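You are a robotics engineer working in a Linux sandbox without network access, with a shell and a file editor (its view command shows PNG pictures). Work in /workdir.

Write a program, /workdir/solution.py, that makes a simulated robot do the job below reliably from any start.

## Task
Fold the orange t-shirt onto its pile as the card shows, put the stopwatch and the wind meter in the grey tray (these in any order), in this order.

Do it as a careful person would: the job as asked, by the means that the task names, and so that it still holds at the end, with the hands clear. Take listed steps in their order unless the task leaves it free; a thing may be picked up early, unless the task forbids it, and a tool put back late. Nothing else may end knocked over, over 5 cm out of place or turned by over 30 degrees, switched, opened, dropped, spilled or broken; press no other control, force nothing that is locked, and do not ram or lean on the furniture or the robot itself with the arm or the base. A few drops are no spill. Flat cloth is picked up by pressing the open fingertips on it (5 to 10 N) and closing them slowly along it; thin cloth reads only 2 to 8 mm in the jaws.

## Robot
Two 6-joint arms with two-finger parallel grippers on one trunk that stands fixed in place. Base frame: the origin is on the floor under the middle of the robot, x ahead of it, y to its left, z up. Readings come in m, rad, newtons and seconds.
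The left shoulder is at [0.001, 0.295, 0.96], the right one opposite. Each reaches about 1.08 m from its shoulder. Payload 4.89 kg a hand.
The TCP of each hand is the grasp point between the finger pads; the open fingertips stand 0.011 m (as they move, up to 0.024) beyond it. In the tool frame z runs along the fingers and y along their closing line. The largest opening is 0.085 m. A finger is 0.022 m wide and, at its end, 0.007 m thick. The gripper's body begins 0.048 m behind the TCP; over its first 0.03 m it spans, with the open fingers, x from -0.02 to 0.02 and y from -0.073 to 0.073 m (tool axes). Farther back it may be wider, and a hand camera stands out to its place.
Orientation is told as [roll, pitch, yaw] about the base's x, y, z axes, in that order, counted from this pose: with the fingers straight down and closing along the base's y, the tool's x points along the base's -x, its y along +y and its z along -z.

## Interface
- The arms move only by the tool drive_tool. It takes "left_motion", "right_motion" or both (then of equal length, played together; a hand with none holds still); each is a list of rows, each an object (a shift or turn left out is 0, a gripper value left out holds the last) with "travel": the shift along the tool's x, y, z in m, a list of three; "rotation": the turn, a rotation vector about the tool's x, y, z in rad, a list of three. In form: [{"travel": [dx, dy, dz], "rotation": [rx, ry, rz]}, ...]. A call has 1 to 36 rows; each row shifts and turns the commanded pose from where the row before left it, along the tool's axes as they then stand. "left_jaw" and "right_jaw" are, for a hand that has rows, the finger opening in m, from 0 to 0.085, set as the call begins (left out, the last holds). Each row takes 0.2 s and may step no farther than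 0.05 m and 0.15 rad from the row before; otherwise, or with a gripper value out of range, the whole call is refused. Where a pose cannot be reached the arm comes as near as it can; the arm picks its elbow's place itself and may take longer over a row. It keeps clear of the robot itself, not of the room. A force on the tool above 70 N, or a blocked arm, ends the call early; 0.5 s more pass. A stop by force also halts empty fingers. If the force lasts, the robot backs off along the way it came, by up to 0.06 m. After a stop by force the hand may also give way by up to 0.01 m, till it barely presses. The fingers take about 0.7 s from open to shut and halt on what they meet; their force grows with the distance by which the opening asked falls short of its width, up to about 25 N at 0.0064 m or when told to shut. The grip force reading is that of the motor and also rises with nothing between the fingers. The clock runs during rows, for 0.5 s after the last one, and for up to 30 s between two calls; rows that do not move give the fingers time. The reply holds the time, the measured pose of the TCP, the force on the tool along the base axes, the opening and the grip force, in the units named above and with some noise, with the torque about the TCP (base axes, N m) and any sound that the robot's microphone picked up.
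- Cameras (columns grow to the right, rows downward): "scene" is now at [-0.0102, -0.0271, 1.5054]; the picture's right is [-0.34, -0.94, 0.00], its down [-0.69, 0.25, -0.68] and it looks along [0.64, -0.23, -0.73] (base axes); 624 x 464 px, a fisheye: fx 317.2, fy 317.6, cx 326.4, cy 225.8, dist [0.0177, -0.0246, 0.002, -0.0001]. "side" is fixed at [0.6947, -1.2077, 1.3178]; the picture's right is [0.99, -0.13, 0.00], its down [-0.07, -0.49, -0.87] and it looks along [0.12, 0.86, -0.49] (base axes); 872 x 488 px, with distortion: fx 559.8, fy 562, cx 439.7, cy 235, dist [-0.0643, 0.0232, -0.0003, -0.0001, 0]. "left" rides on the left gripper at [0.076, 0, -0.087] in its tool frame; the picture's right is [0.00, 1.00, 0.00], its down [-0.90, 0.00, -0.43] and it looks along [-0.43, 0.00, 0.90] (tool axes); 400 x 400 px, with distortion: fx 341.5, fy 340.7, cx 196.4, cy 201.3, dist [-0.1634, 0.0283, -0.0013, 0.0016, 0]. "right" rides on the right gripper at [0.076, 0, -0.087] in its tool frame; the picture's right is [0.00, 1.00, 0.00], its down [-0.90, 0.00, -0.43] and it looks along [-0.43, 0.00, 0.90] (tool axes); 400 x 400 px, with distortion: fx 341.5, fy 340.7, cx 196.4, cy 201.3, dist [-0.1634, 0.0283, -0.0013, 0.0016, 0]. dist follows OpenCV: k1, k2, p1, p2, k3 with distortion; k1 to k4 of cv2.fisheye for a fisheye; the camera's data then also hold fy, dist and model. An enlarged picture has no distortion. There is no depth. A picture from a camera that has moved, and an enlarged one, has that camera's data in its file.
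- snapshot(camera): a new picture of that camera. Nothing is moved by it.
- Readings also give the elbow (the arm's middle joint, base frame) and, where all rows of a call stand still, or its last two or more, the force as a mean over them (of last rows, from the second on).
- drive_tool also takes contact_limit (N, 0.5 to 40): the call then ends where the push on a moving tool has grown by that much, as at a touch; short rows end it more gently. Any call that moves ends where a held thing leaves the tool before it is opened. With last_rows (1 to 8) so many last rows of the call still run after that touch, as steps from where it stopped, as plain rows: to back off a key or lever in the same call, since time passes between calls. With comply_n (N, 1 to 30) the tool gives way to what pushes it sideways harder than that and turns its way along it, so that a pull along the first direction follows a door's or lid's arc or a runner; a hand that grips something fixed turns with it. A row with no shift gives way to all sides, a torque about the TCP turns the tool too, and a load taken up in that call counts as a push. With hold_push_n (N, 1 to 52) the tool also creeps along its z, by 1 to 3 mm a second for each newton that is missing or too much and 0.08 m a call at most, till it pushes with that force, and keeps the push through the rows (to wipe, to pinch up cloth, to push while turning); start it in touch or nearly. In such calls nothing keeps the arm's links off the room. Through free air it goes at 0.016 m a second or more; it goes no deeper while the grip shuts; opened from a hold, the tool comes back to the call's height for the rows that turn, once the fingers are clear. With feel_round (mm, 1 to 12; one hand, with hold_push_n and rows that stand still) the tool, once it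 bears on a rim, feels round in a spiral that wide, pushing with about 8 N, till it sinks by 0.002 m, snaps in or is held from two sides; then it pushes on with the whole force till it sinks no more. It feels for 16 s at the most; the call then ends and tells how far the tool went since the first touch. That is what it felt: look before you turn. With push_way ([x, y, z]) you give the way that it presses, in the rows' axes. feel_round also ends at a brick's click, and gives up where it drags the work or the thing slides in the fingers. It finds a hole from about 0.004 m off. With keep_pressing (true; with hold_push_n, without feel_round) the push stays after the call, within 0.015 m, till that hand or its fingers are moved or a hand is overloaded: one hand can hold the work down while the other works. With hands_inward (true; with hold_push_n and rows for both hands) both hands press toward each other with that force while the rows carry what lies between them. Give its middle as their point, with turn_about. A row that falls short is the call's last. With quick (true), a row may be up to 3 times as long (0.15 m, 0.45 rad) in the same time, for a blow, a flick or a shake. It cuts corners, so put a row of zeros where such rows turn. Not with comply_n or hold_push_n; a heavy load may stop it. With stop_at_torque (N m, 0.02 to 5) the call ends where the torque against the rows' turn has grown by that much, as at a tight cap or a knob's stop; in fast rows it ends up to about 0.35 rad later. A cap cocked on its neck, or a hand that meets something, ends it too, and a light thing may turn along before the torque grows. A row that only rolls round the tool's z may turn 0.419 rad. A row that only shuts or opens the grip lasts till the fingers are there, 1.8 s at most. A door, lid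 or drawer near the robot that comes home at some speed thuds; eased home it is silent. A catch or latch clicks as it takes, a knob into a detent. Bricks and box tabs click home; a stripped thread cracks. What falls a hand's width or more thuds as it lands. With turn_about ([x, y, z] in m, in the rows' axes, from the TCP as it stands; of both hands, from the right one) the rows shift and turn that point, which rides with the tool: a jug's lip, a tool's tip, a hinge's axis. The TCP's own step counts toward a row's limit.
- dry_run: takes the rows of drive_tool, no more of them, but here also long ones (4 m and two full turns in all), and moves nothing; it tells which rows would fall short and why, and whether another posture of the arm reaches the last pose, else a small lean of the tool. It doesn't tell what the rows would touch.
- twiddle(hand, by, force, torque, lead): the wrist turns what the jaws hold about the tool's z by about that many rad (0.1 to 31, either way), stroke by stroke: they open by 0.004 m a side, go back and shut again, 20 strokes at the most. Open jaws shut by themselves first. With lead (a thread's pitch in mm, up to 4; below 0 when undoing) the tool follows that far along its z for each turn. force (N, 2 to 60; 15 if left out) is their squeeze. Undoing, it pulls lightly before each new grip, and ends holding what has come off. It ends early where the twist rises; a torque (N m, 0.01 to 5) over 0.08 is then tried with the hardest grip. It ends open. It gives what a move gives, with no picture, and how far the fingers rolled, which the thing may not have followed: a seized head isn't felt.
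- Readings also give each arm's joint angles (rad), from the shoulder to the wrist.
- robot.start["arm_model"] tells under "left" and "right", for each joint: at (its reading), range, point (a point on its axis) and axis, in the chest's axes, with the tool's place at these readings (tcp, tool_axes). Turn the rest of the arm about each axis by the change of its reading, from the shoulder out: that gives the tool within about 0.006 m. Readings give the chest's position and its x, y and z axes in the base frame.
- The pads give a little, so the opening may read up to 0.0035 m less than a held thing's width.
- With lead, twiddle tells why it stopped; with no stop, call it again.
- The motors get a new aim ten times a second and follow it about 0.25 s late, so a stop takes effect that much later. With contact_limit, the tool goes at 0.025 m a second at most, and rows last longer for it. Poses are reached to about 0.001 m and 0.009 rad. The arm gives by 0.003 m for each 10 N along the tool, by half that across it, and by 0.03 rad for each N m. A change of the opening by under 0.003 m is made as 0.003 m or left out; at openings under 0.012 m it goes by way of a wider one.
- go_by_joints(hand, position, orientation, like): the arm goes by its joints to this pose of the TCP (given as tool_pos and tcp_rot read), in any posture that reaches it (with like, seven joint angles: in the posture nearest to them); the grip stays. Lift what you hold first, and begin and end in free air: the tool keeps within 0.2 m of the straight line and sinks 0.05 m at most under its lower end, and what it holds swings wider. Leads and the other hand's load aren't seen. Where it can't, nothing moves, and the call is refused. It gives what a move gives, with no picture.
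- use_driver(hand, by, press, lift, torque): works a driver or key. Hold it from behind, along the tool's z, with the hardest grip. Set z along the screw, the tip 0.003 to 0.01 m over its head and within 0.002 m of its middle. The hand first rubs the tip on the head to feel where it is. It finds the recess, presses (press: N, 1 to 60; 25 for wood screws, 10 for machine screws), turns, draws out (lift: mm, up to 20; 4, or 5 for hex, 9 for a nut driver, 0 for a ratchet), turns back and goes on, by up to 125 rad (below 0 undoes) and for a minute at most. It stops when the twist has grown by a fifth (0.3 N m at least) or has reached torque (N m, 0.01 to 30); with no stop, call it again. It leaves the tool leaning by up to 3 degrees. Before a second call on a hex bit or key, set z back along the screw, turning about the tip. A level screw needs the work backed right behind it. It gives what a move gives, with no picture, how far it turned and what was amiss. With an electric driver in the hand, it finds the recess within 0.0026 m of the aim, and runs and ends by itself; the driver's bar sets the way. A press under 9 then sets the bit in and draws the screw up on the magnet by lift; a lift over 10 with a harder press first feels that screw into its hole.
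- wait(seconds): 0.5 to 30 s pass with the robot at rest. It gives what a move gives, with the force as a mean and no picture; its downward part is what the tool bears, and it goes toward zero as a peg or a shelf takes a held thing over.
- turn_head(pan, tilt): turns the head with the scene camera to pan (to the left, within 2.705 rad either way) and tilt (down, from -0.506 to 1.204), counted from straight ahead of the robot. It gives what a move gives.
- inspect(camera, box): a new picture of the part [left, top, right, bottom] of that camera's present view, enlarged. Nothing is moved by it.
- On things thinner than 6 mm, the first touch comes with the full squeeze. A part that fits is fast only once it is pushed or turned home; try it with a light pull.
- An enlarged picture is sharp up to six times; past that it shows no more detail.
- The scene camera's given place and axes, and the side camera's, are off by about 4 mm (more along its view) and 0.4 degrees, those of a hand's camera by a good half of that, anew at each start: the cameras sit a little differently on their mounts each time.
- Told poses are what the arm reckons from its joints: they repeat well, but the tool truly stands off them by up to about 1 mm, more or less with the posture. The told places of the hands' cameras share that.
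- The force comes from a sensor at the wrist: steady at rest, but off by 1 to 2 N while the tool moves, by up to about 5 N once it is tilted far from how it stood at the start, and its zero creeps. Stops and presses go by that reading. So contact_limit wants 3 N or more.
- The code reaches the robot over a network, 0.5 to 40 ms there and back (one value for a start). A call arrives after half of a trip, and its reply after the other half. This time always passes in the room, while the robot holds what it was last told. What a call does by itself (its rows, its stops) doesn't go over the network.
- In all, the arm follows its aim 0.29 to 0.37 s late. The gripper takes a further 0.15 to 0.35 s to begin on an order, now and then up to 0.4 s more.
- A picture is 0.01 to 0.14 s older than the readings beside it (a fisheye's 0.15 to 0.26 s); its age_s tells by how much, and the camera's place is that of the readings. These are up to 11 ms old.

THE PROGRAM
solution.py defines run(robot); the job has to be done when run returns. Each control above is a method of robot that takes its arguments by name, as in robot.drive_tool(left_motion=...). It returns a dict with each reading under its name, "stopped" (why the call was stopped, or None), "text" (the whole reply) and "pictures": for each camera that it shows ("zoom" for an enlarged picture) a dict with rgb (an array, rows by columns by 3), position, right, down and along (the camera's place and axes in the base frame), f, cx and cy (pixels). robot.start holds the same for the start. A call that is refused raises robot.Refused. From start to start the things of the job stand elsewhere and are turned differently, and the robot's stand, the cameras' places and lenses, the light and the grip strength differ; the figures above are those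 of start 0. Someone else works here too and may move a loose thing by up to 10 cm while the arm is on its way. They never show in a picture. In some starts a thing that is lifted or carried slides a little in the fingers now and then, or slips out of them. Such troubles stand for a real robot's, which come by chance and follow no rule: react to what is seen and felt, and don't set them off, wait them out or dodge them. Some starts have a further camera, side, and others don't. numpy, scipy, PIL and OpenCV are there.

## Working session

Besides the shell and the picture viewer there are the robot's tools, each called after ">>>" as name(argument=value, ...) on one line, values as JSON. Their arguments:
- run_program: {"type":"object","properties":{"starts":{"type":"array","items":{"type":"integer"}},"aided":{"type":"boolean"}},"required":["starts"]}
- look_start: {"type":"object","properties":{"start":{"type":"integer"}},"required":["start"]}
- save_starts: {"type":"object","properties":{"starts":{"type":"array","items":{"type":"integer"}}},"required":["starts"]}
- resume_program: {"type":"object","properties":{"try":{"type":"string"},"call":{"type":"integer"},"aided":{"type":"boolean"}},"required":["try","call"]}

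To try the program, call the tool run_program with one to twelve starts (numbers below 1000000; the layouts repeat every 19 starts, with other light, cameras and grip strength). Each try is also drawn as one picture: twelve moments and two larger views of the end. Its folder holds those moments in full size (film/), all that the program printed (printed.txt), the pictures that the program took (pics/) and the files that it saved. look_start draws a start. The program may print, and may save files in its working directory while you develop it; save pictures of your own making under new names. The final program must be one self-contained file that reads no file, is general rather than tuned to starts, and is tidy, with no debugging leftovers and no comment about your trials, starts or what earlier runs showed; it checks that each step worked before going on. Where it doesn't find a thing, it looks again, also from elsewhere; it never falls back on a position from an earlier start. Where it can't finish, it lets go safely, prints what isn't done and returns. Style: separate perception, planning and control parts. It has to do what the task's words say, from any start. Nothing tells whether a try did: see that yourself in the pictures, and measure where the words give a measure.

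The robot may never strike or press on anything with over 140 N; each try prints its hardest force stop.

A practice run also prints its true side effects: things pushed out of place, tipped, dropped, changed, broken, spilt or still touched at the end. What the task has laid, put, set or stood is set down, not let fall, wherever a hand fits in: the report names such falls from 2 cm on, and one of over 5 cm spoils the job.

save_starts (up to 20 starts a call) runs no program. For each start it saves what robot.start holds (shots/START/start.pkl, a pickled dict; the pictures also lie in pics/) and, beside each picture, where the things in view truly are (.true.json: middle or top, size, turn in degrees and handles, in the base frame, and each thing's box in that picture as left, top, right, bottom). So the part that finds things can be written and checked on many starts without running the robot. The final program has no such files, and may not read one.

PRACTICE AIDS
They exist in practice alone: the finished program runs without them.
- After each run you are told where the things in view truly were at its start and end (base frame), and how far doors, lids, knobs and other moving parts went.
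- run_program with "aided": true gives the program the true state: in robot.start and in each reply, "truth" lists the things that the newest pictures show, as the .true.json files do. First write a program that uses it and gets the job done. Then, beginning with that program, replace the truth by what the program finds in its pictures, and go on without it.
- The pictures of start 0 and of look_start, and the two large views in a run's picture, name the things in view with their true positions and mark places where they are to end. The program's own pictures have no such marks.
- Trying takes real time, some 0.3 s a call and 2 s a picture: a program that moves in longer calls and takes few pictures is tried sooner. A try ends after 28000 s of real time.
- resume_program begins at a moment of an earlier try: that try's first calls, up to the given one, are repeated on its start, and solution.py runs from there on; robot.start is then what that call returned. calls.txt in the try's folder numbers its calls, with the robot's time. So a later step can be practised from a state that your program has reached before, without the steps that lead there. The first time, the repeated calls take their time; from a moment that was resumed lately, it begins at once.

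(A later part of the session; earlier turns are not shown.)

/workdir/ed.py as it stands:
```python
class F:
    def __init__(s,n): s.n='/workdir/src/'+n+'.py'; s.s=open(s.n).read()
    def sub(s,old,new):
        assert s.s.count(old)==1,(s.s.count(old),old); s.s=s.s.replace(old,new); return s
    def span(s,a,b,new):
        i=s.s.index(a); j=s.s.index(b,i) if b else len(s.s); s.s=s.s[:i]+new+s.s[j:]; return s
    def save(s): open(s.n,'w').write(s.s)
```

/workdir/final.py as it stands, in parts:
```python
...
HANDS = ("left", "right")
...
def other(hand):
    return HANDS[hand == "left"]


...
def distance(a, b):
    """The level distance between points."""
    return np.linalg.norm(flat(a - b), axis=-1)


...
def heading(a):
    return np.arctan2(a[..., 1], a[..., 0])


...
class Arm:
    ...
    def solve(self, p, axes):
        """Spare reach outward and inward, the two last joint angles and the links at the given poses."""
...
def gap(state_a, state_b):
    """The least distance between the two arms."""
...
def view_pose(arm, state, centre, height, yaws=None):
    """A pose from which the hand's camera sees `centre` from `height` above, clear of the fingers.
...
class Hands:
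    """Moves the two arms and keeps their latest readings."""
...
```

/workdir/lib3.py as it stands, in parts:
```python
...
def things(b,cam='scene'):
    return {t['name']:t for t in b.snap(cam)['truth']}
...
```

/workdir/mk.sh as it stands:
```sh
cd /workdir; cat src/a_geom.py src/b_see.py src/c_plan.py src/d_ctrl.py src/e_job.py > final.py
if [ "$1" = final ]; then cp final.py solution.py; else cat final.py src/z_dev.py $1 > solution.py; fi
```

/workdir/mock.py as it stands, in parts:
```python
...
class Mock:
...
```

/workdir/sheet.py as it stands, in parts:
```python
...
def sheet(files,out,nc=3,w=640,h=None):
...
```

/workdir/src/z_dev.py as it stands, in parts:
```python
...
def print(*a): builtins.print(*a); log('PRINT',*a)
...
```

```bash
cd /workdir && cat mock4.py | head -150; cat src/z_dev.py; tail -20 /tmp/m/13/log.txt
```

```text
"""crude world with drawn pictures, to catch program errors and bad paths before a slow run"""
import os; os.environ['OMP_NUM_THREADS']=os.environ['OPENBLAS_NUM_THREADS']='1'
import sys,time; sys.path.insert(0,'/workdir'); from mock import *
k=int(sys.argv[1]); d='/tmp/m/%d'%k; os.system('rm -rf '+d); os.makedirs(d); os.chdir(d)
exec(compile(open('/workdir/solution.py').read(),'solution.py','exec'),globals())
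rng=np.random.default_rng(k+int(os.environ.get('SEED',0)))
class M(Mock):
    def __init__(s,k):
        Mock.__init__(s,k); th={t['name']:t for t in s.start['truth'] if 'centre' in t}; t=th['orange t-shirt']; c=np.array(t['own_corners']); hem=(c[0]+c[1])/2; hem[2]=0.74
        s.U=Frame(hem,heading(np.array(t['neck'])-hem)).moved(-0.609); s.w={SHIRT:s.U.moved(0.854),PILE:s.U.moved(0.97,0.408,0.017),TRAY:s.U.moved(0.72,0.33,0.3)}
        for n,m in(('stopwatch',STOPWATCH),('wind meter',WIND_METER),('open day tray',TRAY)):
            if n in th: s.w[m]=Frame([*th[n]['centre'][:2],0.74],np.radians(th[n]['yaw']+90))
        s.arms={h:Arm(s.start['arm_model'][h],np.array(s.start['chest position'])) for h in HANDS}; s.held={}; s.strip=None; s.pan=0; s.stage=0; s.w0=dict(s.w)
    def pose(s,h): return np.array(s.st[h+'_tool_pos']),Rot.from_euler('xyz',s.st[h+'_tcp_rot']).as_matrix()@R0
    def tipframe(s,h):
        p,R=s.pose(h); t=p+tip_length(s.st[h+'_opening'])*R[:,2]; return Frame(t,heading(left_of(R[:,1])))
    def turn_head(s,pan,tilt): s.pan=pan; s.st['time_s']+=1.5
    def snapshot(s,camera):
        if camera=='scene':
            eye=np.array([-0.01,0,1.505]); al=direction(s.pan)*np.cos(.82)-UP*np.sin(.82); r=-left_of(direction(s.pan)); W,H,f=624,464,317
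        else:
            p,R=s.pose(camera); eye=p+R@CAMERA_PLACE; al=R@unit([-.43,0,.9]); r=R[:,1]; W,H,f=400,400,341
        dn=np.cross(al,r); x,y=np.meshgrid((np.arange(W)-W/2)/f,(np.arange(H)-H/2)/f); pic=dict(position=eye,right=r,down=dn,along=al,f=f,cx=W/2,cy=H/2)
        if camera!='scene': pic['position']=list(eye-np.array({'left':[.004,-.006],'right':[-.005,.002]}[camera])@[r,dn])
        if camera=='scene': a=np.hypot(x,y)+1e-9; q=np.tan(np.minimum(a,1.5))/a; x,y=x*q,y*q; pic.update(model='fisheye',dist=[0,0,0,0])
        ray=al+x[...,None]*r+y[...,None]*dn; at=lambda z:eye+ray*((0.74+z-eye[2])/np.minimum(ray[...,2:],-1e-3))
        im=np.zeros((H,W,3))+[110,100,90]; u,v=np.moveaxis(s.U.local(at(0)),-1,0); im[(u>.59)&(u<1.35)&(v>-.58)&(v<1.2)]=230; im[(u>1.13)&(u<1.3)|(u>.87)&(u<1.1)&(v>.55)&(v<.95)]=(60,60,120)
        O=(235,120,40); box=lambda F,z,L,W:F.outside(at(z),L,W)==0
        if s.stage==0: im[footprints(at(.003),{SHIRT:s.w[SHIRT]},0)]=O
        if s.stage==1: im[box(s.strip,.007,.49,.198)]=O
        T=s.w[TRAY]; im[box(T,0,.14,.14)|box(T,.025,.14,.14)]=165; im[box(T,.025,.132,.132)]=70; im[box(T,.004,.118,.118)&box(T,.025,.132,.132)]=185
        z={n:0 for n in s.w}
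        for h,(n,*_) in s.held.items(): z[n]=s.tipframe(h).origin[2]-0.743
        im[box(s.w[WIND_METER],.019+z[WIND_METER],.1,.04)]=(40,170,60); F=s.w[STOPWATCH]; P=at(.018+z[STOPWATCH]); im[distance(P,F.at(.029))<.005]=20; im[distance(P,F.origin)<.0275]=(230,220,30)
        zz=.041+.017*(s.stage==2); im[box(s.w[PILE],zz,.244,.215)|box(s.w[PILE],0,.244,.215)]=O; im[box(s.w[PILE].moved(-.04),zz,.04,.1)]=230
        pic['rgb']=im.astype('u1'); return {'pictures':{camera:pic}}
    def drive_tool(s,**a):
        hs=[h for h in HANDS if h+'_motion' in a]; n=len(a[hs[0]+'_motion']); assert 0<n<=36; st={}; stopped=None; way={}
        for h in HANDS:
            p,R=s.pose(h); L=[(p,R)]
            for r in a.get(h+'_motion',[STILL_ROW]*n):
                assert np.linalg.norm(r['travel'])<=.05 and np.linalg.norm(r['rotation'])<=.15
                p=p+R@r['travel'];R=R@Rot.from_rotvec(r['rotation']).as_matrix()
                if 'contact_limit' in a and h in hs and not stopped:
                    low=(p+tip_length(s.st[h+'_opening'])*R[:,2])[2]-tip_sag(R,s.st[h+'_opening'])-(s.held[h][3] if h in s.held else 0)
                    if low<0.7395: stopped='stopped in row 1: touch'; L.append((p+(0.74-low)*UP,R))
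                if not stopped: L.append((p,R))
            way[h]=L+L[-1:]*(n+1-len(L)); st[h]=s.arms[h].solve(*map(np.array,zip(*way[h])))
            w=(min(st[h]['reach'].min(),st[h]['room'].min()+0.02),lowest(st[h]).min(),abs(np.unwrap(st[h]['roll'])).max())
            if h in hs and (w[0]<0.004 or w[1]<0.742 or w[2]>3.02): log('WARN',h,np.round(w,3))
        gp=gap(*st.values()).min()
        if gp<0.025: log('WARN gap %.3f'%gp)
        for h in hs:
            if a.get('hold_push_n',0)>=15 and h not in s.held: F=s.tipframe(h); s.held[h]=(PILE,F.local(s.w[PILE].origin),s.w[PILE].angle-F.angle,0)
            if not a.get('hold_push_n') and s.held.get(h,[0])[0]==PILE: del s.held[h]
            j=a.get(h+'_jaw'); F=s.tipframe(h)
            if j==0 and not s.st[h+'_grasp_force']:
                s.st[h+'_opening']=0; s.st[h+'_grasp_force']=24
                for m in(STOPWATCH,WIND_METER,TRAY):
                    if abs(np.abs(s.w[m].local(F.origin)).max()-.0675*(m==TRAY))<.012:
                        s.st[h+'_opening']=.003 if m==TRAY else SIZES[m][1]; s.held[h]=(m,F.local(s.w[m].origin),s.w[m].angle-F.angle,.012 if m==TRAY else .003); break
                else:
                    if 'hold_push_n' in a: s.st[h+'_opening']=.0035*(s.stage+1); s.cloth=True
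            elif j:
                if s.st[h+'_grasp_force'] and h not in s.held and getattr(s,'cloth',0): s.stage+=1; s.cloth=False
                s.st[h+'_opening']=j; s.st[h+'_grasp_force']=0
                if s.held.get(h,[PILE])[0]!=PILE: del s.held[h]
            p,R=way[h][-1]; s.st[h+'_tool_pos']=p.round(4).tolist();s.st[h+'_tcp_rot']=Rot.from_matrix(R@R0).as_euler('xyz').round(3).tolist()
            if h in s.held:
                m,o,t,_=s.held[h]; F=s.tipframe(h).moved(*o,t); s.w[m]=Frame([*F.origin[:2],.74],F.angle)
                if m in(STOPWATCH,WIND_METER) and n>8 and rng.random()<float(os.environ.get('SLIP',0)):
                    del s.held[h]; s.st[h+'_opening']=0.; stopped='stopped in row %d (left hand): the held thing left the tool'%n; s.w[m]=s.w[m].moved(*rng.normal(0,.01,2),rng.normal(0,.3))
        s.st['time_s']+=0.5+0.2*n; s.st['stopped']=stopped
        return dict(s.st)
m=M(k); _ps=plan_sides_in; _pp=plan_push; _hp=Hands.push
def plan_sides_in(arms,shirt,strip,*a): m.strip=strip; return _ps(arms,shirt,strip,*a)
def plan_push(arms,hand,wall,offset,way): m.way=way; return _pp(arms,hand,wall,offset,way)
def _push(s,h,p):
    _hp(s,h,p); t=wrap(m.way[-1].angle-m.way[0].angle); m.w[PILE]=m.way[-1].moved(*rng.normal(0,.001+.01*abs(t),2),rng.normal(0,.02+.15*abs(t)))
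Hands.push=_push
t0=time.time(); run(m); print('WORLD',k,{n:(fu(m.w0[n]),fu(f)) for n,f in m.w.items() if n!=SHIRT},'t %.0f cpu %.0f'%(m.st['time_s'],time.time()-t0))


import builtins, time, sys, traceback, pickle
_log=open('log.txt','w'); _t0=time.time(); _n=[0]; _J=[]; _T={}; _U=[]; _P=[]
def log(*a): builtins.print(*a,file=_log,flush=True)
def print(*a): builtins.print(*a); log('PRINT',*a)
def fu(F):
    if F is None: return None
    if not _U: return [*F.origin[:2].round(3).tolist(),round(np.degrees(F.angle))]
    return [*_U[0].local(F.origin).round(3).tolist(),round(np.degrees(wrap(F.angle-_U[0].angle)))]
def _truth(r):
    N={'folded orange t-shirt':PILE,'open day tray':TRAY,'stopwatch':STOPWATCH,'wind meter':WIND_METER}; _T.clear()
    for t in r.get('truth') or []:
        if 'centre' not in t: continue
        if t['name'] in N:
            n=N[t['name']]
            if n==PILE and t['centre'][2]<0.76: n='low'
            _T[n]=Frame(t['centre'],np.radians(t['yaw']+90))
        elif t['name']=='orange t-shirt': _T['cloth']=t
def _wrap():
    g=globals(); d=Hands.drive
    def drive(s,rows,jaws,**o):
        r=d(s,rows,jaws,**o); l=s.readings; f=sys._getframe(1); names=[]
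        while f and len(names)<3:
            if f.f_code.co_name not in('follow','drive','w'): names.append(f.f_code.co_name)
            f=f.f_back
        log('<'.join(names[:2]),'t=%.1f r=%.0f'%(l['time_s'],time.time()-_t0),*['|%s %s F%s op %.4f g %.0f'%(h[0],np.round(l[h+'_tool_pos'],3).tolist(),l[h+'_force'],l[h+'_opening'],l[h+'_grasp_force']) for h in rows],[(k,str(v)[:130]) for k,v in l.items() if 'short' in k or 'sound' in k or (k=='stopped' and v)] or '')
        return r
    Hands.drive=drive
    def after(obj,name,fn):
        o=obj[name] if isinstance(obj,dict) else getattr(obj,name)
        def w(*a,**k):
            t=time.process_time(); r=o(*a,**k)
            try: fn(r,a,time.process_time()-t)
            except Exception: log(traceback.format_exc())
            return r
        if isinstance(obj,dict): obj[name]=w
        else: setattr(obj,name,w)
    def save(v,tag,mark=None):
        _n[0]+=1; im=(v.rgb*220).clip(0,255).astype('u1')[...,::-1].copy()
        if mark is not None:
            F,L,W=mark; i,j=v.cells(np.array([F.at(a*L/2,b*W/2) for a,b in((-1,-1),(-1,1),(1,1),(1,0),(1.3,0),(1,0),(1,-1))])); cv2.polylines(im,[np.stack([j,i],-1).astype('i4')],True,(255,0,0),1)
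        cv2.imwrite('m_%02d_%s.png'%(_n[0],tag.replace(' ','')),im)
    def found(r,a,t):
        n,v=a
        if n==SHIRT and r and not _U: _U.append(r.moved(-0.854))
        e=''
        if r and n in _T:
            T=_T[n]; q=r.facing(T.angle,{TRAY:np.pi/2,WIND_METER:np.pi}.get(n,2*np.pi)); e='err %s %.0f'%((1000*(q.origin-T.origin)[:2]).round(),np.degrees(wrap(q.angle-T.angle)))
            if n==PILE: e+=' top %s low %s'%(fu(T),fu(_T.get('low')))
        log('FOUND',n,fu(r),e,'m_%02d'%(_n[0]+1)); save(v,n,r and (r,*SIZES[n][:2]))
        if n==PILE: cloth()
    def cloth():
        if 'cloth' in _T and PILE in _T and _T['cloth']['top_z']>0.79:
            t=_T['cloth']; P=_T[PILE]; log('TRUE  top %.3f'%(t['top_z']-0.781),(1000*P.local(t['centre'])).round(),[[*(1000*P.local(c)).round().astype(int).tolist(),round(1000*(c[2]-0.781))] for c in t['own_corners']+[t['neck']]])
    def measured(r,a,t):
        if r is None: log('FOLD None'); save(a[0],'fold'); return
        log('FOLD ',fu(r[0]),'L %.3f W %.3f out %.3f'%r[1:],'m_%02d'%(_n[0]+1)); save(a[0],'fold',r[:3]); cloth()
    after(g,'find',found); after(g,'measure_fold',measured)
    after(g,'glimpse',lambda r,a,t:log('GLIMPSE',a[0],r if r is None else fu(Frame(r,0))[:2],'cpu %.1f'%t))
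    def inhand(r,a,t): log('INHAND %.4f'%r,'true %.4f'%a[2].local(_T[a[1]].origin)[0] if a[1] in _T else '','m_%02d'%(_n[0]+1)); save(a[0],'hand',(a[2],*SIZES[a[1]][:2]))
    after(g,'place_in_hand',inhand)
    def gone(r,a,t):
        v,T=a; ins=0.07-np.abs(T.local(v.points)).max(-1); b=(np.abs(ins-0.009)<0.003)&v.seen
        log('GONE',r,'cells',b.sum(),np.percentile(v.rgb[b].max(-1),[10,40,60,90]).round(2) if b.any() else '','true %.3f'%distance(T.origin,_T[TRAY].origin) if TRAY in _T else '','m_%02d'%(_n[0]+1)); save(v,'gone',(T,.14,.14))
    after(g,'tray_has_gone',gone)
    for n in('plan_pressing','plan_carry','plan_halving','plan_sides_in'):
        after(g,n,lambda p,a,t,n=n:log('plan',n,'cost %.2f slack %.3f'%(p.cost,p.slack),p.flips,p.first,'cpu %.1f'%t))
    after(g,'choose_layout',lambda L,a,t:log('LAYOUT',fu(L.strip),L.side,L.hem_hand,fu(L.pile),L.edges,'cpu %.0f'%t))
    def spot(r,a,t):
        log('SPOT ',fu(r)); v=copy.copy(a[0]); v.rgb=v.rgb*np.where(a[1][...,None],[0.7,1,0.7],np.where(a[2][...,None],[0.7,0.7,1],1)); save(v,'map',r and (r,2*a[4],2*a[4]))
    after(g,'free_spot',spot)
    after(g,'plan_push',lambda p,a,t:log('PUSH  wall %.1f off %.3f to'%a[2:4],fu(a[4][-1]),'slack %.3f'%p.slack))
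    after(Hands,'touch_table',lambda r,a,t:log('TABLE %.4f'%a[0].table))
    after(Eyes,'calibrate',lambda r,a,t:log('MOUNT',a[1],(1000*a[0].mounts[a[1]]).round(1)))
    after(Eyes,'snapshot',lambda r,a,t:_P.append(r))
_wrap()
class _R:
    def __init__(s,r): s.r=r
    def __getattr__(s,n): return getattr(s.r,n)
    def snapshot(s,camera):
        r=s.r.snapshot(camera=camera); _truth(r); return r
_run=run
def run(robot):
    try: _run(_R(robot))
    except Exception: log(traceback.format_exc()); builtins.print('CRASH')
    pickle.dump(_P,open('pics.pkl','wb')); log('END')
FOUND pile [0.973, 0.404, 1]  m_04
GLIMPSE tray [0.696, 0.305] cpu 7.0
travel<picture_of t=34.3 r=10 |l [0.418, 0.536, 1.011] F[0.0, 0.0, 0.0] op 0.0850 g 0 |r [0.212, -0.812, 1.16] F[0.0, 0.0, 0.0] op 0.0850 g 0 
FOUND tray [0.696, 0.31, 0]  m_05
SPOT  [0.77, 0.556, 0]
travel<touch_table t=39.6 r=13 |l [0.275, 0.805, 0.801] F[0.0, 0.0, 0.0] op 0.0850 g 0 |r [0.212, -0.812, 1.16] F[0.0, 0.0, 0.0] op 0.0850 g 0 
feel<touch_table t=44.3 r=13 |l [0.275, 0.805, 0.751] F[0.0, 0.0, 0.0] op 0.0850 g 0 [('stopped', 'stopped in row 1: touch')]
feel<touch_table t=47.0 r=13 |l [0.275, 0.805, 0.751] F[0.0, 0.0, 0.0] op 0.0850 g 0 [('stopped', 'stopped in row 1: touch')]
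rise<touch_table t=47.9 r=13 |l [0.275, 0.805, 0.791] F[0.0, 0.0, 0.0] op 0.0850 g 0 
TABLE 0.7400
travel<picture_of t=51.2 r=13 |l [0.393, 0.619, 1.111] F[0.0, 0.0, 0.0] op 0.0850 g 0 |r [0.212, -0.812, 1.16] F[0.0, 0.0, 0.0] op 0.0850 g 0 
travel<picture_of t=56.3 r=14 |l [0.426, 0.549, 1.111] F[0.0, 0.0, 0.0] op 0.0850 g 0 |r [0.212, -0.812, 1.16] F[0.0, 0.0, 0.0] op 0.0850 g 0 
FOUND tray [0.708, 0.316, 0]  m_07
FOUND tray [0.697, 0.308, 4]  m_08
MOUNT left [ 3.9 -5.9]
PRINT Stopped because the arms are in each other's way
travel<rest t=61.4 r=20 |l [0.212, 0.811, 1.16] F[0.0, 0.0, 0.0] op 0.0850 g 0 |r [0.212, -0.812, 1.16] F[0.0, 0.0, 0.0] op 0.0850 g 0 
PRINT Not done: folding the t-shirt onto its pile; putting the wind meter in the tray; putting the stopwatch in the tray
END
PRINT WORLD 13 {'pile': ([0.977, 0.41, 1], [0.977, 0.41, 1]), 'tray': ([0.701, 0.314, 2], [0.701, 0.314, 2]), 'stopwatch': ([0.83, -0.232, -20], [0.83, -0.232, -20]), 'wind meter': ([0.891, -0.337, 85], [0.891, -0.337, 85])} t 61 cpu 20
```

```bash
cd /workdir && export OMP_NUM_THREADS=1 OPENBLAS_NUM_THREADS=1 && cat > /tmp/t13.py <<'E'
import sys,pickle; sys.path.insert(0,'/workdir')
from mock import *
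exec(open('/workdir/final.py').read(),globals())
for k in (13,8,11,0):
    m=Mock(k); H=Hands(m); th={t['name']:t for t in m.start['truth'] if 'centre' in t}
    for h in HANDS:
        arm=H.arms[h]
        for n in ('stopwatch','wind meter','open day tray'):
            if n not in th: continue
            top=np.array(th[n]['centre']); top[2]=0.76
            o=[]
            for side in (1,-1):
                c,p=view_pose(arm,arm.solve(*H.rests[h]),top,0.45,heading(top-arm.base)+side*np.radians([70,80,90]))
                o.append((round(c,2),round(float(gap(arm.solve(*p),H.arms[other(h)].solve(*H.rests[other(h)]))),3)))
            print(k,h,n,top.round(2),'d %.2f'%distance(top,arm.base),o)
E
python3 /tmp/t13.py
```

```text
13 left stopwatch [0.88 0.29 0.76] d 0.83 [(np.float64(0.15), 0.548), (np.float64(0.13), 0.455)]
13 left wind meter [0.99 0.26 0.76] d 0.95 [(np.float64(0.33), 0.536), (np.float64(0.31), 0.453)]
13 left open day tray [0.4  0.58 0.76] d 0.38 [(np.float64(0.06), 0.463), (np.float64(0.06), 0.446)]
13 right stopwatch [0.88 0.29 0.76] d 1.08 [(np.float64(0.49), 0.277), (np.float64(0.5), 0.372)]
13 right wind meter [0.99 0.26 0.76] d 1.15 [(np.float64(0.59), 0.349), (np.float64(0.6), 0.378)]
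13 right open day tray [0.4  0.58 0.76] d 1.06 [(np.float64(0.49), -0.096), (np.float64(0.5), 0.046)]
8 left stopwatch [0.8  0.26 0.76] d 0.76 [(np.float64(0.07), 0.527), (np.float64(0.06), 0.445)]
8 left wind meter [0.85 0.15 0.76] d 0.83 [(np.float64(0.15), 0.495), (np.float64(0.13), 0.406)]
8 left open day tray [0.35 0.67 0.76] d 0.38 [(np.float64(0.06), 0.492), (np.float64(0.06), 0.455)]
8 right stopwatch [0.8  0.26 0.76] d 1.01 [(np.float64(0.4), 0.249), (np.float64(0.41), 0.365)]
8 right wind meter [0.85 0.15 0.76] d 0.97 [(np.float64(0.34), 0.347), (np.float64(0.39), 0.379)]
8 right open day tray [0.35 0.67 0.76] d 1.13 [(np.float64(0.58), -0.067), (np.float64(0.59), 0.015)]
11 left stopwatch [0.98 0.23 0.76] d 0.94 [(np.float64(0.32), 0.549), (np.float64(0.31), 0.44)]
11 left wind meter [0.89 0.19 0.76] d 0.86 [(np.float64(0.22), 0.525), (np.float64(0.14), 0.429)]
11 left open day tray [0.35 0.62 0.76] d 0.35 [(np.float64(0.06), 0.455), (np.float64(0.06), 0.431)]
11 right stopwatch [0.98 0.23 0.76] d 1.13 [(np.float64(0.58), 0.337), (np.float64(0.59), 0.4)]
11 right wind meter [0.89 0.19 0.76] d 1.03 [(np.float64(0.42), 0.346), (np.float64(0.43), 0.377)]
11 right open day tray [0.35 0.62 0.76] d 1.08 [(np.float64(0.49), -0.072), (np.float64(0.5), 0.022)]
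0 left stopwatch [ 0.81 -0.46  0.76] d 1.15 [(np.float64(0.6), 0.299), (np.float64(0.59), 0.227)]
0 left wind meter [ 0.79 -0.68  0.76] d 1.32 [(np.float64(0.84), 0.196), (np.float64(0.82), 0.184)]
0 left open day tray [0.74 0.12 0.76] d 0.74 [(np.float64(0.07), 0.453), (np.float64(0.06), 0.385)]
0 right stopwatch [ 0.81 -0.46  0.76] d 0.75 [(np.float64(0.06), 0.523), (np.float64(0.07), 0.573)]
0 right wind meter [ 0.79 -0.68  0.76] d 0.78 [(np.float64(0.07), 0.574), (np.float64(0.08), 0.587)]
0 right open day tray [0.74 0.12 0.76] d 0.87 [(np.float64(0.22), 0.267), (np.float64(0.23), 0.39)]
```

```bash
cd /workdir && export OMP_NUM_THREADS=1 OPENBLAS_NUM_THREADS=1 && PYTHONPATH=. python3 - <<'E'
from ed import F
f=F('d_ctrl')
f.sub('''        base = self.arms[hand].base
        for name in sorted(things, key=lambda name: distance(things[name].origin, base)):
''','''        base, other_base = self.arms[hand].base, self.arms[other(hand)].base
        names = [name for name, frame in things.items() if distance(frame.origin, other_base) > 0.55]      # clear of the other arm
        for name in sorted(names, key=lambda name: distance(things[name].origin, base)):
''')
f.save()
E
sh mk.sh; (SLIP=0.2 python3 mock4.py 13 | tail -3) & (SLIP=0.2 python3 mock4.py 8 | tail -3); wait; grep -h -E "MOUNT|WARN|PRINT" /tmp/m/13/log.txt /tmp/m/8/log.txt; ls -d */ | tail -30; ls runs 2>/dev/null | tail -15
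```

```text
WORLD 8 {'pile': ([0.976, 0.412, 1], [0.976, 0.411, 1]), 'tray': ([0.726, 0.359, -4], [0.726, 0.359, -4]), 'stopwatch': ([0.757, -0.246, -1], [0.734, 0.391, 113]), 'wind meter': ([0.712, -0.356, 146], [0.719, 0.331, 176])} t 471 cpu 72
WORLD 13 {'pile': ([0.977, 0.41, 1], [0.978, 0.409, 2]), 'tray': ([0.701, 0.314, 2], [0.701, 0.314, 2]), 'stopwatch': ([0.83, -0.232, -20], [0.71, 0.356, -72]), 'wind meter': ([0.891, -0.337, 85], [0.697, 0.285, 2])} t 478 cpu 73
MOUNT left [ 3.9 -5.9]
MOUNT right [-5.   2.2]
PRINT WORLD 13 {'pile': ([0.977, 0.41, 1], [0.978, 0.409, 2]), 'tray': ([0.701, 0.314, 2], [0.701, 0.314, 2]), 'stopwatch': ([0.83, -0.232, -20], [0.71, 0.356, -72]), 'wind meter': ([0.891, -0.337, 85], [0.697, 0.285, 2])} t 478 cpu 73
MOUNT left [ 4.  -5.7]
MOUNT right [-5.   2.1]
PRINT WORLD 8 {'pile': ([0.976, 0.412, 1], [0.976, 0.411, 1]), 'tray': ([0.726, 0.359, -4], [0.726, 0.359, -4]), 'stopwatch': ([0.757, -0.246, -1], [0.734, 0.391, 113]), 'wind meter': ([0.712, -0.356, 146], [0.719, 0.331, 176])} t 471 cpu 72
__pycache__/
exp/
old/
pics/
reg/
runs/
shots/
src/
start0/
035_start127
035_start141
035_start46
036_start117
036_start119
036_start122
036_start125
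036_start127
036_start144
036_start146
036_start160
036_start163
036_start165
036_start29
036_start44
```

```bash
cd /workdir/runs && for s in 29 163 144 160 122 125 117 44 119; do echo == $s; grep -E "^(FOLD|TRUE|MOUNT|PUSH|LAYOUT|FOUND pile)" 036_start$s/log.txt | cut -c1-230; done; ls 036_start29 036_start29/film
```

```text
== 29
FOUND pile [0.961, 0.408, 2] err [-1.  2.] 1 top [0.962, 0.405, 1] low [0.97, 0.409, -1] m_04
MOUNT left [-4.2  2.9]
MOUNT right [ 2.8 -3.2]
LAYOUT [0.854, 0.105, 0] -1 left [0.811, 0.403, 2] ('right', 'left') cpu 12
FOLD  [0.851, 0.104, 0] L 0.478 W 0.185 out 0.006 m_15
FOUND pile [0.957, 0.405, 2] err [-5. -0.] 1 top [0.962, 0.405, 1] low [0.97, 0.409, -1] m_16
FOUND pile [0.815, 0.401, 2] err [-1. -1.] 1 top [0.816, 0.402, 1] low [0.825, 0.407, -1] m_17
FOLD  [0.814, 0.402, 0] L 0.227 W 0.201 out 0.003 m_18
FOLD  [0.816, 0.41, 1] L 0.262 W 0.206 out 0.006 m_19
TRUE  top 0.041 [-13.  14.] [[50, 17, 2], [58, 2, 2], [49, 50, 24], [51, 23, 4], [134, 21, -5]]
PUSH  wall 0.0 off -0.000 to [0.957, 0.405, 2] slack 0.066
FOUND pile [0.952, 0.418, 4] err [5. 8.] -0 top [0.948, 0.41, 4] low [0.957, 0.417, 2] m_20
TRUE  top 0.041 [-3. 13.] [[59, 16, 2], [67, 1, 2], [59, 49, 24], [61, 22, 4], [142, 19, -17]]
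== 163
FOUND pile [0.967, 0.406, 0] err [-1.  1.] -1 top [0.967, 0.404, 1] low [0.976, 0.409, -1] m_04
MOUNT left [-1.1  2.5]
MOUNT right [2.3 1.8]
LAYOUT [0.791, -0.208, 60] -1 right [0.697, 0.226, 90] ('left', 'right') cpu 11
FOLD  [0.801, -0.226, 65] L 0.490 W 0.189 out 0.004 m_25
FOUND pile [0.965, 0.404, 0] err [-1. -2.] -1 top [0.967, 0.404, 1] low [0.976, 0.409, -1] m_26
FOUND pile [0.695, 0.224, 85] err [ 1. -1.] -2 top [0.695, 0.226, 87] low [0.694, 0.235, 85] m_27
FOLD  [0.694, 0.225, 85] L 0.224 W 0.199 out 0.005 m_28
FOLD  [0.689, 0.214, 85] L 0.250 W 0.204 out 0.009 m_29
TRUE  top 0.042 [-24.   7.] [[54, 39, 8], [42, -38, 12], [38, 38, 21], [39, 4, 7], [106, 11, 2]]
PUSH  wall 0.0 off 0.085 to [0.795, 0.408, 38] slack -0.000
FOUND pile [0.777, 0.426, 53] err [-4.  2.] -4 top [0.779, 0.421, 57] low [0.775, 0.428, 56] m_30
TRUE  top 0.052 [-7.  8.] [[72, 35, 8], [57, -42, 12], [57, 35, 20], [54, 1, 8], [124, 3, -2]]
PUSH  wall -1.6 off 0.085 to [0.881, 0.225, 1] slack 0.066
FOUND pile [0.873, 0.219, 1] err [ 6. -1.] -4 top [0.869, 0.224, 5] low [0.877, 0.233, 4] m_31
TRUE  top 0.051 [-7. -2.] [[72, 23, 7], [54, -54, 11], [59, 23, 20], [54, -11, 8], [125, -10, -1]]
PUSH  wall 1.6 off 0.007 to [0.874, 0.395, -2] slack 0.066
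FOUND pile [0.878, 0.394, -2] err [-1.  8.] -3 top [0.872, 0.387, 1] low [0.879, 0.391, 1] m_32
TRUE  top 0.050 [-5. 11.] [[74, 37, 7], [56, -39, 11], [60, 37, 20], [55, 3, 8], [127, 4, -4]]
PUSH  wall 0.0 off -0.010 to [0.965, 0.404, 0] slack 0.020
FOUND pile [0.966, 0.401, -1] err [ 0. 10.] -4 top [0.959, 0.394, 3] low [0.966, 0.399, 2] m_33
TRUE  top 0.050 [-2. 11.] [[78, 36, 7], [59, -40, 11], [64, 36, 20], [59, 2, 8], [128, 2, -7]]
== 144
FOUND pile [0.967, 0.406, 0] err [-1. -3.] -1 top [0.97, 0.408, 1] low [0.979, 0.412, -1] m_04
MOUNT left [ 1.3 -1. ]
MOUNT right [-1.2 -0.6]
LAYOUT [0.792, -0.208, 60] -1 right [0.712, 0.227, 90] ('left', 'right') cpu 11
FOLD  [0.802, -0.218, 65] L 0.490 W 0.190 out 0.004 m_25
FOUND pile [0.969, 0.408, 1] err [-1. -1.] 0 top [0.97, 0.408, 1] low [0.979, 0.412, -1] m_26
FOUND pile [0.71, 0.226, 85] err [-0.  1.] -1 top [0.709, 0.226, 86] low [0.71, 0.235, 84] m_27
FOLD  [0.71, 0.227, 85] L 0.225 W 0.198 out 0.004 m_28
FOLD  [0.702, 0.218, 87] L 0.246 W 0.207 out 0.012 m_29
TRUE  top 0.036 [-23.   7.] [[72, 51, 4], [71, -36, 7], [36, 46, 15], [18, 13, 5], [106, 17, 2]]
PUSH  wall 0.0 off 0.085 to [0.798, 0.4, 41] slack -0.000
FOUND pile [0.785, 0.413, 55] err [-7.  4.] -1 top [0.787, 0.405, 56] low [0.784, 0.413, 54] m_30
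TRUE  top 0.039 [-7.  7.] [[92, 46, 5], [85, -40, 7], [55, 43, 15], [34, 11, 5], [124, 10, -1]]
PUSH  wall -1.6 off 0.085 to [0.894, 0.213, 3] slack 0.055
FOUND pile [0.885, 0.21, 3] err [6. 2.] -2 top [0.88, 0.212, 5] low [0.89, 0.22, 3] m_31
TRUE  top 0.039 [-7. -2.] [[92, 34, 5], [84, -51, 7], [57, 33, 15], [34, 1, 5], [124, -2, 0]]
PUSH  wall 1.6 off 0.007 to [0.88, 0.4, 0] slack 0.066
FOUND pile [0.876, 0.405, 5] err [-5. 11.] 1 top [0.871, 0.393, 4] low [0.88, 0.398, 3] m_32
TRUE  top 0.038 [-5. 17.] [[94, 53, 5], [85, -34, 7], [59, 51, 15], [35, 19, 5], [125, 16, -4]]
PUSH  wall 0.0 off 0.015 to [0.969, 0.408, 1] slack 0.014
FOUND pile [0.971, 0.423, 11] err [-3. 13.] 3 top [0.964, 0.411, 8] low [0.973, 0.419, 7] m_33
TRUE  top 0.038 [ 0. 16.] [[99, 52, 5], [90, -33, 7], [63, 50, 15], [41, 18, 5], [128, 15, -7]]
== 160
FOUND pile [0.966, 0.406, 0] err [-3. -3.] -1 top [0.97, 0.406, 1] low [0.978, 0.41, -1] m_04
MOUNT left [1.6 0.6]
MOUNT right [-0.2  1.9]
LAYOUT [0.763, -0.194, 67] -1 right [0.696, 0.256, 90] ('left', 'right') cpu 20
FOLD  [0.771, -0.205, 72] L 0.490 W 0.196 out 0.003 m_25
FOUND pile [0.968, 0.406, -1] err [-1. -2.] -2 top [0.97, 0.406, 1] low [0.978, 0.41, -1] m_26
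FOUND pile [0.693, 0.254, 87] err [-1. -1.] -2 top [0.694, 0.255, 89] low [0.692, 0.264, 86] m_27
FOLD  [0.692, 0.254, 87] L 0.224 W 0.199 out 0.004 m_28
FOLD  [0.691, 0.249, 90] L 0.248 W 0.209 out 0.010 m_29
TRUE  top 0.034 [-18.   2.] [[81, 38, 4], [73, -47, 5], [53, 27, 14], [21, 15, 6], [110, 8, 2]]
PUSH  wall 0.0 off 0.085 to [0.779, 0.435, 42] slack -0.000
FOUND pile [0.772, 0.45, 54] err [-2.  5.] -4 top [0.769, 0.445, 58] low [0.763, 0.45, 58] m_30
TRUE  top 0.039 [-2.  0.] [[99, 34, 4], [87, -51, 5], [69, 24, 14], [37, 12, 6], [126, 2, -5]]
PUSH  wall -1.6 off 0.085 to [0.879, 0.241, 0] slack 0.066
FOUND pile [0.874, 0.229, 0] err [11. -3.] -6 top [0.868, 0.239, 6] low [0.874, 0.249, 4] m_31
TRUE  top 0.039 [ -3. -10.] [[99, 17, 4], [83, -67, 5], [69, 10, 14], [35, -1, 6], [125, -15, -4]]
PUSH  wall 1.6 off 0.007 to [0.878, 0.399, -3] slack 0.066
FOUND pile [0.88, 0.391, -5] err [5. 3.] -6 top [0.875, 0.392, 1] low [0.879, 0.395, 0] m_32
TRUE  top 0.038 [-2. -1.] [[100, 27, 4], [85, -58, 5], [70, 19, 14], [38, 9, 6], [126, -5, -5]]
PUSH  wall 0.0 off -0.017 to [0.967, 0.398, -1] slack 0.019
FOUND pile [0.969, 0.387, -6] err [8. 4.] -6 top [0.961, 0.389, 0] low [0.964, 0.39, -1] m_33
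TRUE  top 0.038 [ 2. -2.] [[105, 27, 4], [88, -59, 5], [74, 19, 14], [42, 8, 6], [128, -5, -8]]
PUSH  wall 1.6 off -0.085 to [0.97, 0.403, -3] slack 0.066
FOUND pile [0.971, 0.398, -3] err [6. 6.] -5 top [0.962, 0.398, 2] low [0.966, 0.399, 0] m_34
TRUE  top 0.038 [ 2. -1.] [[104, 27, 4], [89, -57, 5], [74, 20, 14], [41, 10, 6], [128, -4, -8]]
== 122
FOUND pile [0.966, 0.407, 1] err [-4.  2.] 0 top [0.968, 0.402, 1] low [0.976, 0.406, -1] m_04
MOUNT left [-2.7  5.5]
MOUNT right [ 1.8 -0.7]
LAYOUT [0.791, -0.208, 60] -1 right [0.7, 0.221, 91] ('left', 'right') cpu 20
FOLD  [0.799, -0.221, 65] L 0.494 W 0.197 out 0.004 m_25
FOUND pile [0.965, 0.401, 0] err [-1. -3.] -1 top [0.968, 0.402, 1] low [0.976, 0.406, -1] m_26
FOUND pile [0.698, 0.219, 87] err [ 2. -2.] -2 top [0.699, 0.222, 89] low [0.696, 0.231, 86] m_27
FOLD  [0.698, 0.219, 87] L 0.228 W 0.202 out 0.005 m_28
FOLD  [0.691, 0.213, 85] L 0.251 W 0.226 out 0.009 m_29
TRUE  top 0.037 [-23.   6.] [[69, 63, 5], [45, -46, 5], [58, 25, 9], [21, 3, 6], [109, 13, 2]]
PUSH  wall 0.0 off 0.085 to [0.795, 0.409, 39] slack -0.000
FOUND pile [0.771, 0.431, 59] err [-8.  3.] -1 top [0.775, 0.424, 60] low [0.769, 0.431, 60] m_30
TRUE  top 0.040 [-5.  6.] [[89, 62, 5], [62, -49, 5], [77, 23, 8], [40, 2, 6], [126, 10, -4]]
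PUSH  wall -1.6 off 0.085 to [0.896, 0.217, 2] slack 0.044
FOUND pile [0.887, 0.209, 2] err [ 9. -2.] -3 top [0.882, 0.216, 5] low [0.892, 0.224, 4] m_31
TRUE  top 0.040 [-5. -6.] [[91, 44, 5], [60, -66, 5], [77, 7, 7], [39, -13, 6], [126, -9, -3]]
PUSH  wall 1.6 off 0.007 to [0.887, 0.393, -1] slack 0.066
FOUND pile [0.888, 0.393, -3] err [-1.  9.] -5 top [0.883, 0.387, 2] low [0.89, 0.391, 1] m_32
TRUE  top 0.039 [-5.  9.] [[91, 59, 5], [61, -50, 5], [78, 22, 7], [40, 1, 6], [127, 6, -6]]
PUSH  wall 0.0 off -0.016 to [0.965, 0.401, 0] slack 0.030
FOUND pile [0.966, 0.395, -2] err [ 1. 10.] -4 top [0.958, 0.388, 2] low [0.966, 0.392, 2] m_33
TRUE  top 0.039 [0. 8.] [[95, 59, 5], [65, -51, 5], [82, 22, 7], [44, 1, 6], [128, 6, -8]]
== 125
FOUND pile [0.97, 0.404, -1] err [-7.  4.] -2 top [0.972, 0.397, 1] low [0.981, 0.401, -1] m_04
MOUNT left [1.6 7.9]
MOUNT right [ 0.5 -0. ]
LAYOUT [0.788, -0.191, 52] -1 right [0.71, 0.201, 89] ('left', 'right') cpu 10
FOLD  [0.795, -0.201, 56] L 0.493 W 0.197 out 0.005 m_32
FOUND pile [0.971, 0.398, 0] err [-2. -0.] -1 top [0.972, 0.397, 1] low [0.981, 0.401, -1] m_33
FOUND pile [0.706, 0.199, 84] err [1. 0.] -1 top [0.705, 0.199, 86] low [0.706, 0.208, 84] m_34
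FOLD  [0.706, 0.199, 85] L 0.229 W 0.201 out 0.004 m_35
FOLD  [0.695, 0.189, 87] L 0.254 W 0.215 out 0.006 m_36
TRUE  top 0.038 [-25.   7.] [[64, 51, 5], [58, -38, 9], [20, 61, 20], [33, -21, 6], [106, 18, 2]]
PUSH  wall 0.0 off 0.075 to [0.812, 0.398, 39] slack -0.000
FOUND pile [0.79, 0.416, 60] err [-9.  2.] 1 top [0.795, 0.408, 59] low [0.791, 0.416, 57] m_37
TRUE  top 0.042 [-7.  7.] [[84, 48, 5], [74, -42, 8], [40, 59, 20], [50, -23, 6], [124, 14, -1]]
PUSH  wall -1.6 off 0.085 to [0.919, 0.197, 1] slack 0.044
FOUND pile [0.911, 0.192, -1] err [7. 0.] -3 top [0.906, 0.197, 2] low [0.914, 0.202, 0] m_38
TRUE  top 0.041 [-7. -8.] [[85, 30, 5], [72, -60, 7], [42, 43, 19], [48, -38, 6], [124, -4, -1]]
PUSH  wall 1.6 off 0.000 to [0.915, 0.394, -1] slack 0.066
FOUND pile [0.911, 0.393, 5] err [-2.  6.] 3 top [0.909, 0.387, 3] low [0.918, 0.391, 2] m_39
TRUE  top 0.041 [-5.  7.] [[88, 44, 5], [74, -46, 7], [44, 57, 19], [50, -25, 7], [127, 9, -4]]
PUSH  wall 0.0 off 0.037 to [0.971, 0.398, 0] slack 0.050
FOUND pile [0.973, 0.403, 3] err [-2.  8.] 1 top [0.968, 0.395, 2] low [0.974, 0.397, 0] m_40
TRUE  top 0.041 [-3.  7.] [[91, 44, 5], [75, -47, 7], [47, 57, 19], [52, -25, 7], [127, 8, -6]]
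== 117
FOUND pile [0.964, 0.41, 0] err [-2.  3.] -1 top [0.966, 0.407, 1] low [0.974, 0.411, -1] m_04
MOUNT left [-0.1  2.4]
MOUNT right [4.2 0.9]
LAYOUT [0.854, 0.035, 0] -1 left [0.784, 0.41, 0] ('right', 'left') cpu 13
FOLD  [0.851, 0.035, 1] L 0.494 W 0.192 out 0.008 m_15
FOUND pile [0.963, 0.406, 0] err [-4. -1.] -1 top [0.966, 0.407, 1] low [0.974, 0.411, -1] m_16
FOUND pile [0.789, 0.409, 0] err [-1. -2.] -1 top [0.79, 0.411, 1] low [0.799, 0.414, -2] m_17
FOLD  [0.79, 0.409, -2] L 0.226 W 0.199 out 0.005 m_18
FOLD  [0.788, 0.412, 0] L 0.247 W 0.209 out 0.009 m_19
TRUE  top 0.034 [-9.  3.] [[101, 70, 6], [73, -18, 9], [63, 38, 19], [51, -9, 9], [115, 4, 2]]
PUSH  wall 0.0 off -0.001 to [0.963, 0.406, 0] slack 0.066
FOUND pile [0.958, 0.413, -2] err [5. 1.] -5 top [0.953, 0.412, 3] low [0.961, 0.418, 0] m_20
TRUE  top 0.033 [4. 2.] [[113, 69, 4], [85, -19, 9], [75, 36, 19], [64, -10, 9], [126, 2, -7]]
== 44
FOUND pile [0.961, 0.416, 2] err [-5.  3.] 0 top [0.966, 0.413, 1] low [0.974, 0.417, -1] m_04
MOUNT left [0.7 2.5]
MOUNT right [1.8 3.9]
LAYOUT [0.854, 0.14, 0] 1 left [0.841, 0.413, 2] ('right', 'left') cpu 10
FOLD  [0.854, 0.145, 2] L 0.491 W 0.195 out 0.005 m_15
FOUND pile [0.96, 0.414, 0] err [-5.  1.] -1 top [0.966, 0.413, 1] low [0.974, 0.417, -1] m_16
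FOUND pile [0.849, 0.413, 0] err [-2.  0.] -2 top [0.851, 0.413, 2] low [0.863, 0.419, 0] m_17
FOLD  [0.849, 0.411, 2] L 0.228 W 0.199 out 0.003 m_18
FOLD  [0.847, 0.418, 1] L 0.250 W 0.203 out 0.002 m_19
TRUE  top 0.038 [-14.   3.] [[90, 48, 3], [64, -29, 8], [29, -5, 5], [42, -55, 19], [116, -4, 2]]
PUSH  wall 0.0 off -0.000 to [0.96, 0.414, 0] slack 0.066
FOUND pile [0.952, 0.421, 3] err [1. 5.] -0 top [0.951, 0.416, 3] low [0.959, 0.423, 1] m_20
TRUE  top 0.038 [-7.  3.] [[97, 48, 3], [72, -29, 8], [37, -5, 5], [49, -55, 19], [124, -3, -1]]
== 119
FOUND pile [0.962, 0.406, 1] err [-5. -2.] -0 top [0.967, 0.409, 1] low [0.975, 0.413, -1] m_04
FOUND pile [0.961, 0.406, 0] err [-6. -2.] -1 top [0.967, 0.409, 1] low [0.975, 0.413, -1] m_05
MOUNT left [ 0.  -2.4]
MOUNT right [ 0.5 -0.6]
LAYOUT [0.854, 0.035, 0] -1 left [0.781, 0.406, 0] ('right', 'left') cpu 13
FOLD  [0.848, 0.03, 1] L 0.490 W 0.184 out 0.005 m_19
FOUND pile [0.961, 0.408, 0] err [-6. -1.] -1 top [0.967, 0.409, 1] low [0.975, 0.413, -1] m_20
FOUND pile [0.787, 0.404, 0] err [-2. -2.] -1 top [0.789, 0.406, 1] low [0.798, 0.41, -1] m_21
FOLD  [0.788, 0.404, 0] L 0.225 W 0.198 out 0.004 m_22
FOLD  [0.783, 0.408, 3] L 0.252 W 0.202 out 0.003 m_23
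TRUE  top 0.041 [-18.   7.] [[64, 44, 5], [54, -1, 13], [35, 61, 15], [42, 35, 9], [114, 6, 2]]
PUSH  wall 0.0 off -0.000 to [0.961, 0.408, 0] slack 0.066
FOUND pile [0.914, 0.415, 4] err [0. 4.] 2 top [0.914, 0.411, 2] low [0.921, 0.417, 0] m_24
TRUE  top 0.041 [-11.   7.] [[72, 44, 5], [61, -1, 13], [43, 62, 14], [49, 35, 9], [123, 7, 0]]
PUSH  wall 0.0 off 0.029 to [0.961, 0.41, 0] slack 0.066
FOUND pile [0.955, 0.421, 5] err [0. 5.] 1 top [0.955, 0.417, 4] low [0.965, 0.425, 2] m_25
TRUE  top 0.041 [-8.  8.] [[73, 44, 5], [63, -1, 13], [44, 62, 15], [51, 36, 9], [124, 6, -1]]
036_start29:
calls.txt
film
film.png
log.txt
m_01_t-shirt.png
m_02_stopwatch.png
m_03_windmeter.png
m_04_pile.png
m_05_tray.png
m_06_map.png
m_07_tray.png
m_08_tray.png
m_09_windmeter.png
m_10_windmeter.png
m_11_map.png
m_12_tray.png
m_13_tray.png
m_14_t-shirt.png
m_15_fold.png
m_16_pile.png
m_17_pile.png
m_18_fold.png
m_19_fold.png
m_20_pile.png
m_21_tray.png
m_22_tray.png
m_23_tray.png
m_24_windmeter.png
m_25_windmeter.png
m_26_gone.png
m_27_hand.png
m_28_tray.png
m_29_windmeter.png
m_30_stopwatch.png
m_31_stopwatch.png
m_32_gone.png
m_33_hand.png
m_34_tray.png
m_35_windmeter.png
m_36_stopwatch.png
pics
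pics.pkl
printed.txt
solution.py

036_start29/film:
00_0s.png
01_11s.png
02_33s.png
03_58s.png
04_87s.png
05_123s.png
06_170s.png
07_212s.png
08_255s.png
09_302s.png
10_384s.png
11_447s.png
```

```bash
cd /workdir && cat sheet.py; python3 - <<'E'
from sheet import sheet
R='runs/036_start'
sheet([R+'29/m_19_fold.png',R+'29/m_20_pile.png',R+'163/m_29_fold.png',R+'163/m_33_pile.png',R+'144/m_29_fold.png',R+'144/m_33_pile.png',R+'122/m_29_fold.png',R+'122/m_33_pile.png',R+'44/m_19_fold.png',R+'44/m_20_pile.png',R+'117/m_19_fold.png',R+'117/m_20_pile.png'],'/tmp/s.png',4,400,400)
E
```

```text
import sys,glob,cv2,numpy as np,os
def sheet(files,out,nc=3,w=640,h=None):
    ims=[]
    for f in files:
        im=cv2.imread(f); s=w/im.shape[1]
        hh=h or int(w*0.6)
        s=min(s,hh/im.shape[0]); im=cv2.resize(im,None,fx=s,fy=s,interpolation=cv2.INTER_AREA)
        c=np.zeros((hh,w,3),np.uint8); c[:im.shape[0],:im.shape[1]]=im[:hh,:w]
        cv2.putText(c,os.path.basename(f)[:-4],(5,18),0,0.6,(0,255,0),2); ims.append(c)
    while len(ims)%nc: ims.append(ims[0]*0)
    cv2.imwrite(out,np.vstack([np.hstack(ims[i:i+nc]) for i in range(0,len(ims),nc)]))
if __name__=='__main__':
    # sheet.py RUN [pattern] [nc] [w]
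    d=sorted(glob.glob('runs/*'))[-1] if len(sys.argv)<2 or sys.argv[1]=='-' else glob.glob('runs/%s*'%sys.argv[1])[0]
    pats=(sys.argv[2] if len(sys.argv)>2 else '*').split(',')
    fs=sorted(set(f for p in pats for f in glob.glob(d+'/pics/'+p+'.png') if not os.path.basename(f).startswith('000')))
    sheet(fs,'pics/sheet.png',int(sys.argv[3]) if len(sys.argv)>3 else 3,int(sys.argv[4]) if len(sys.argv)>4 else 600); print(d,len(fs))
```

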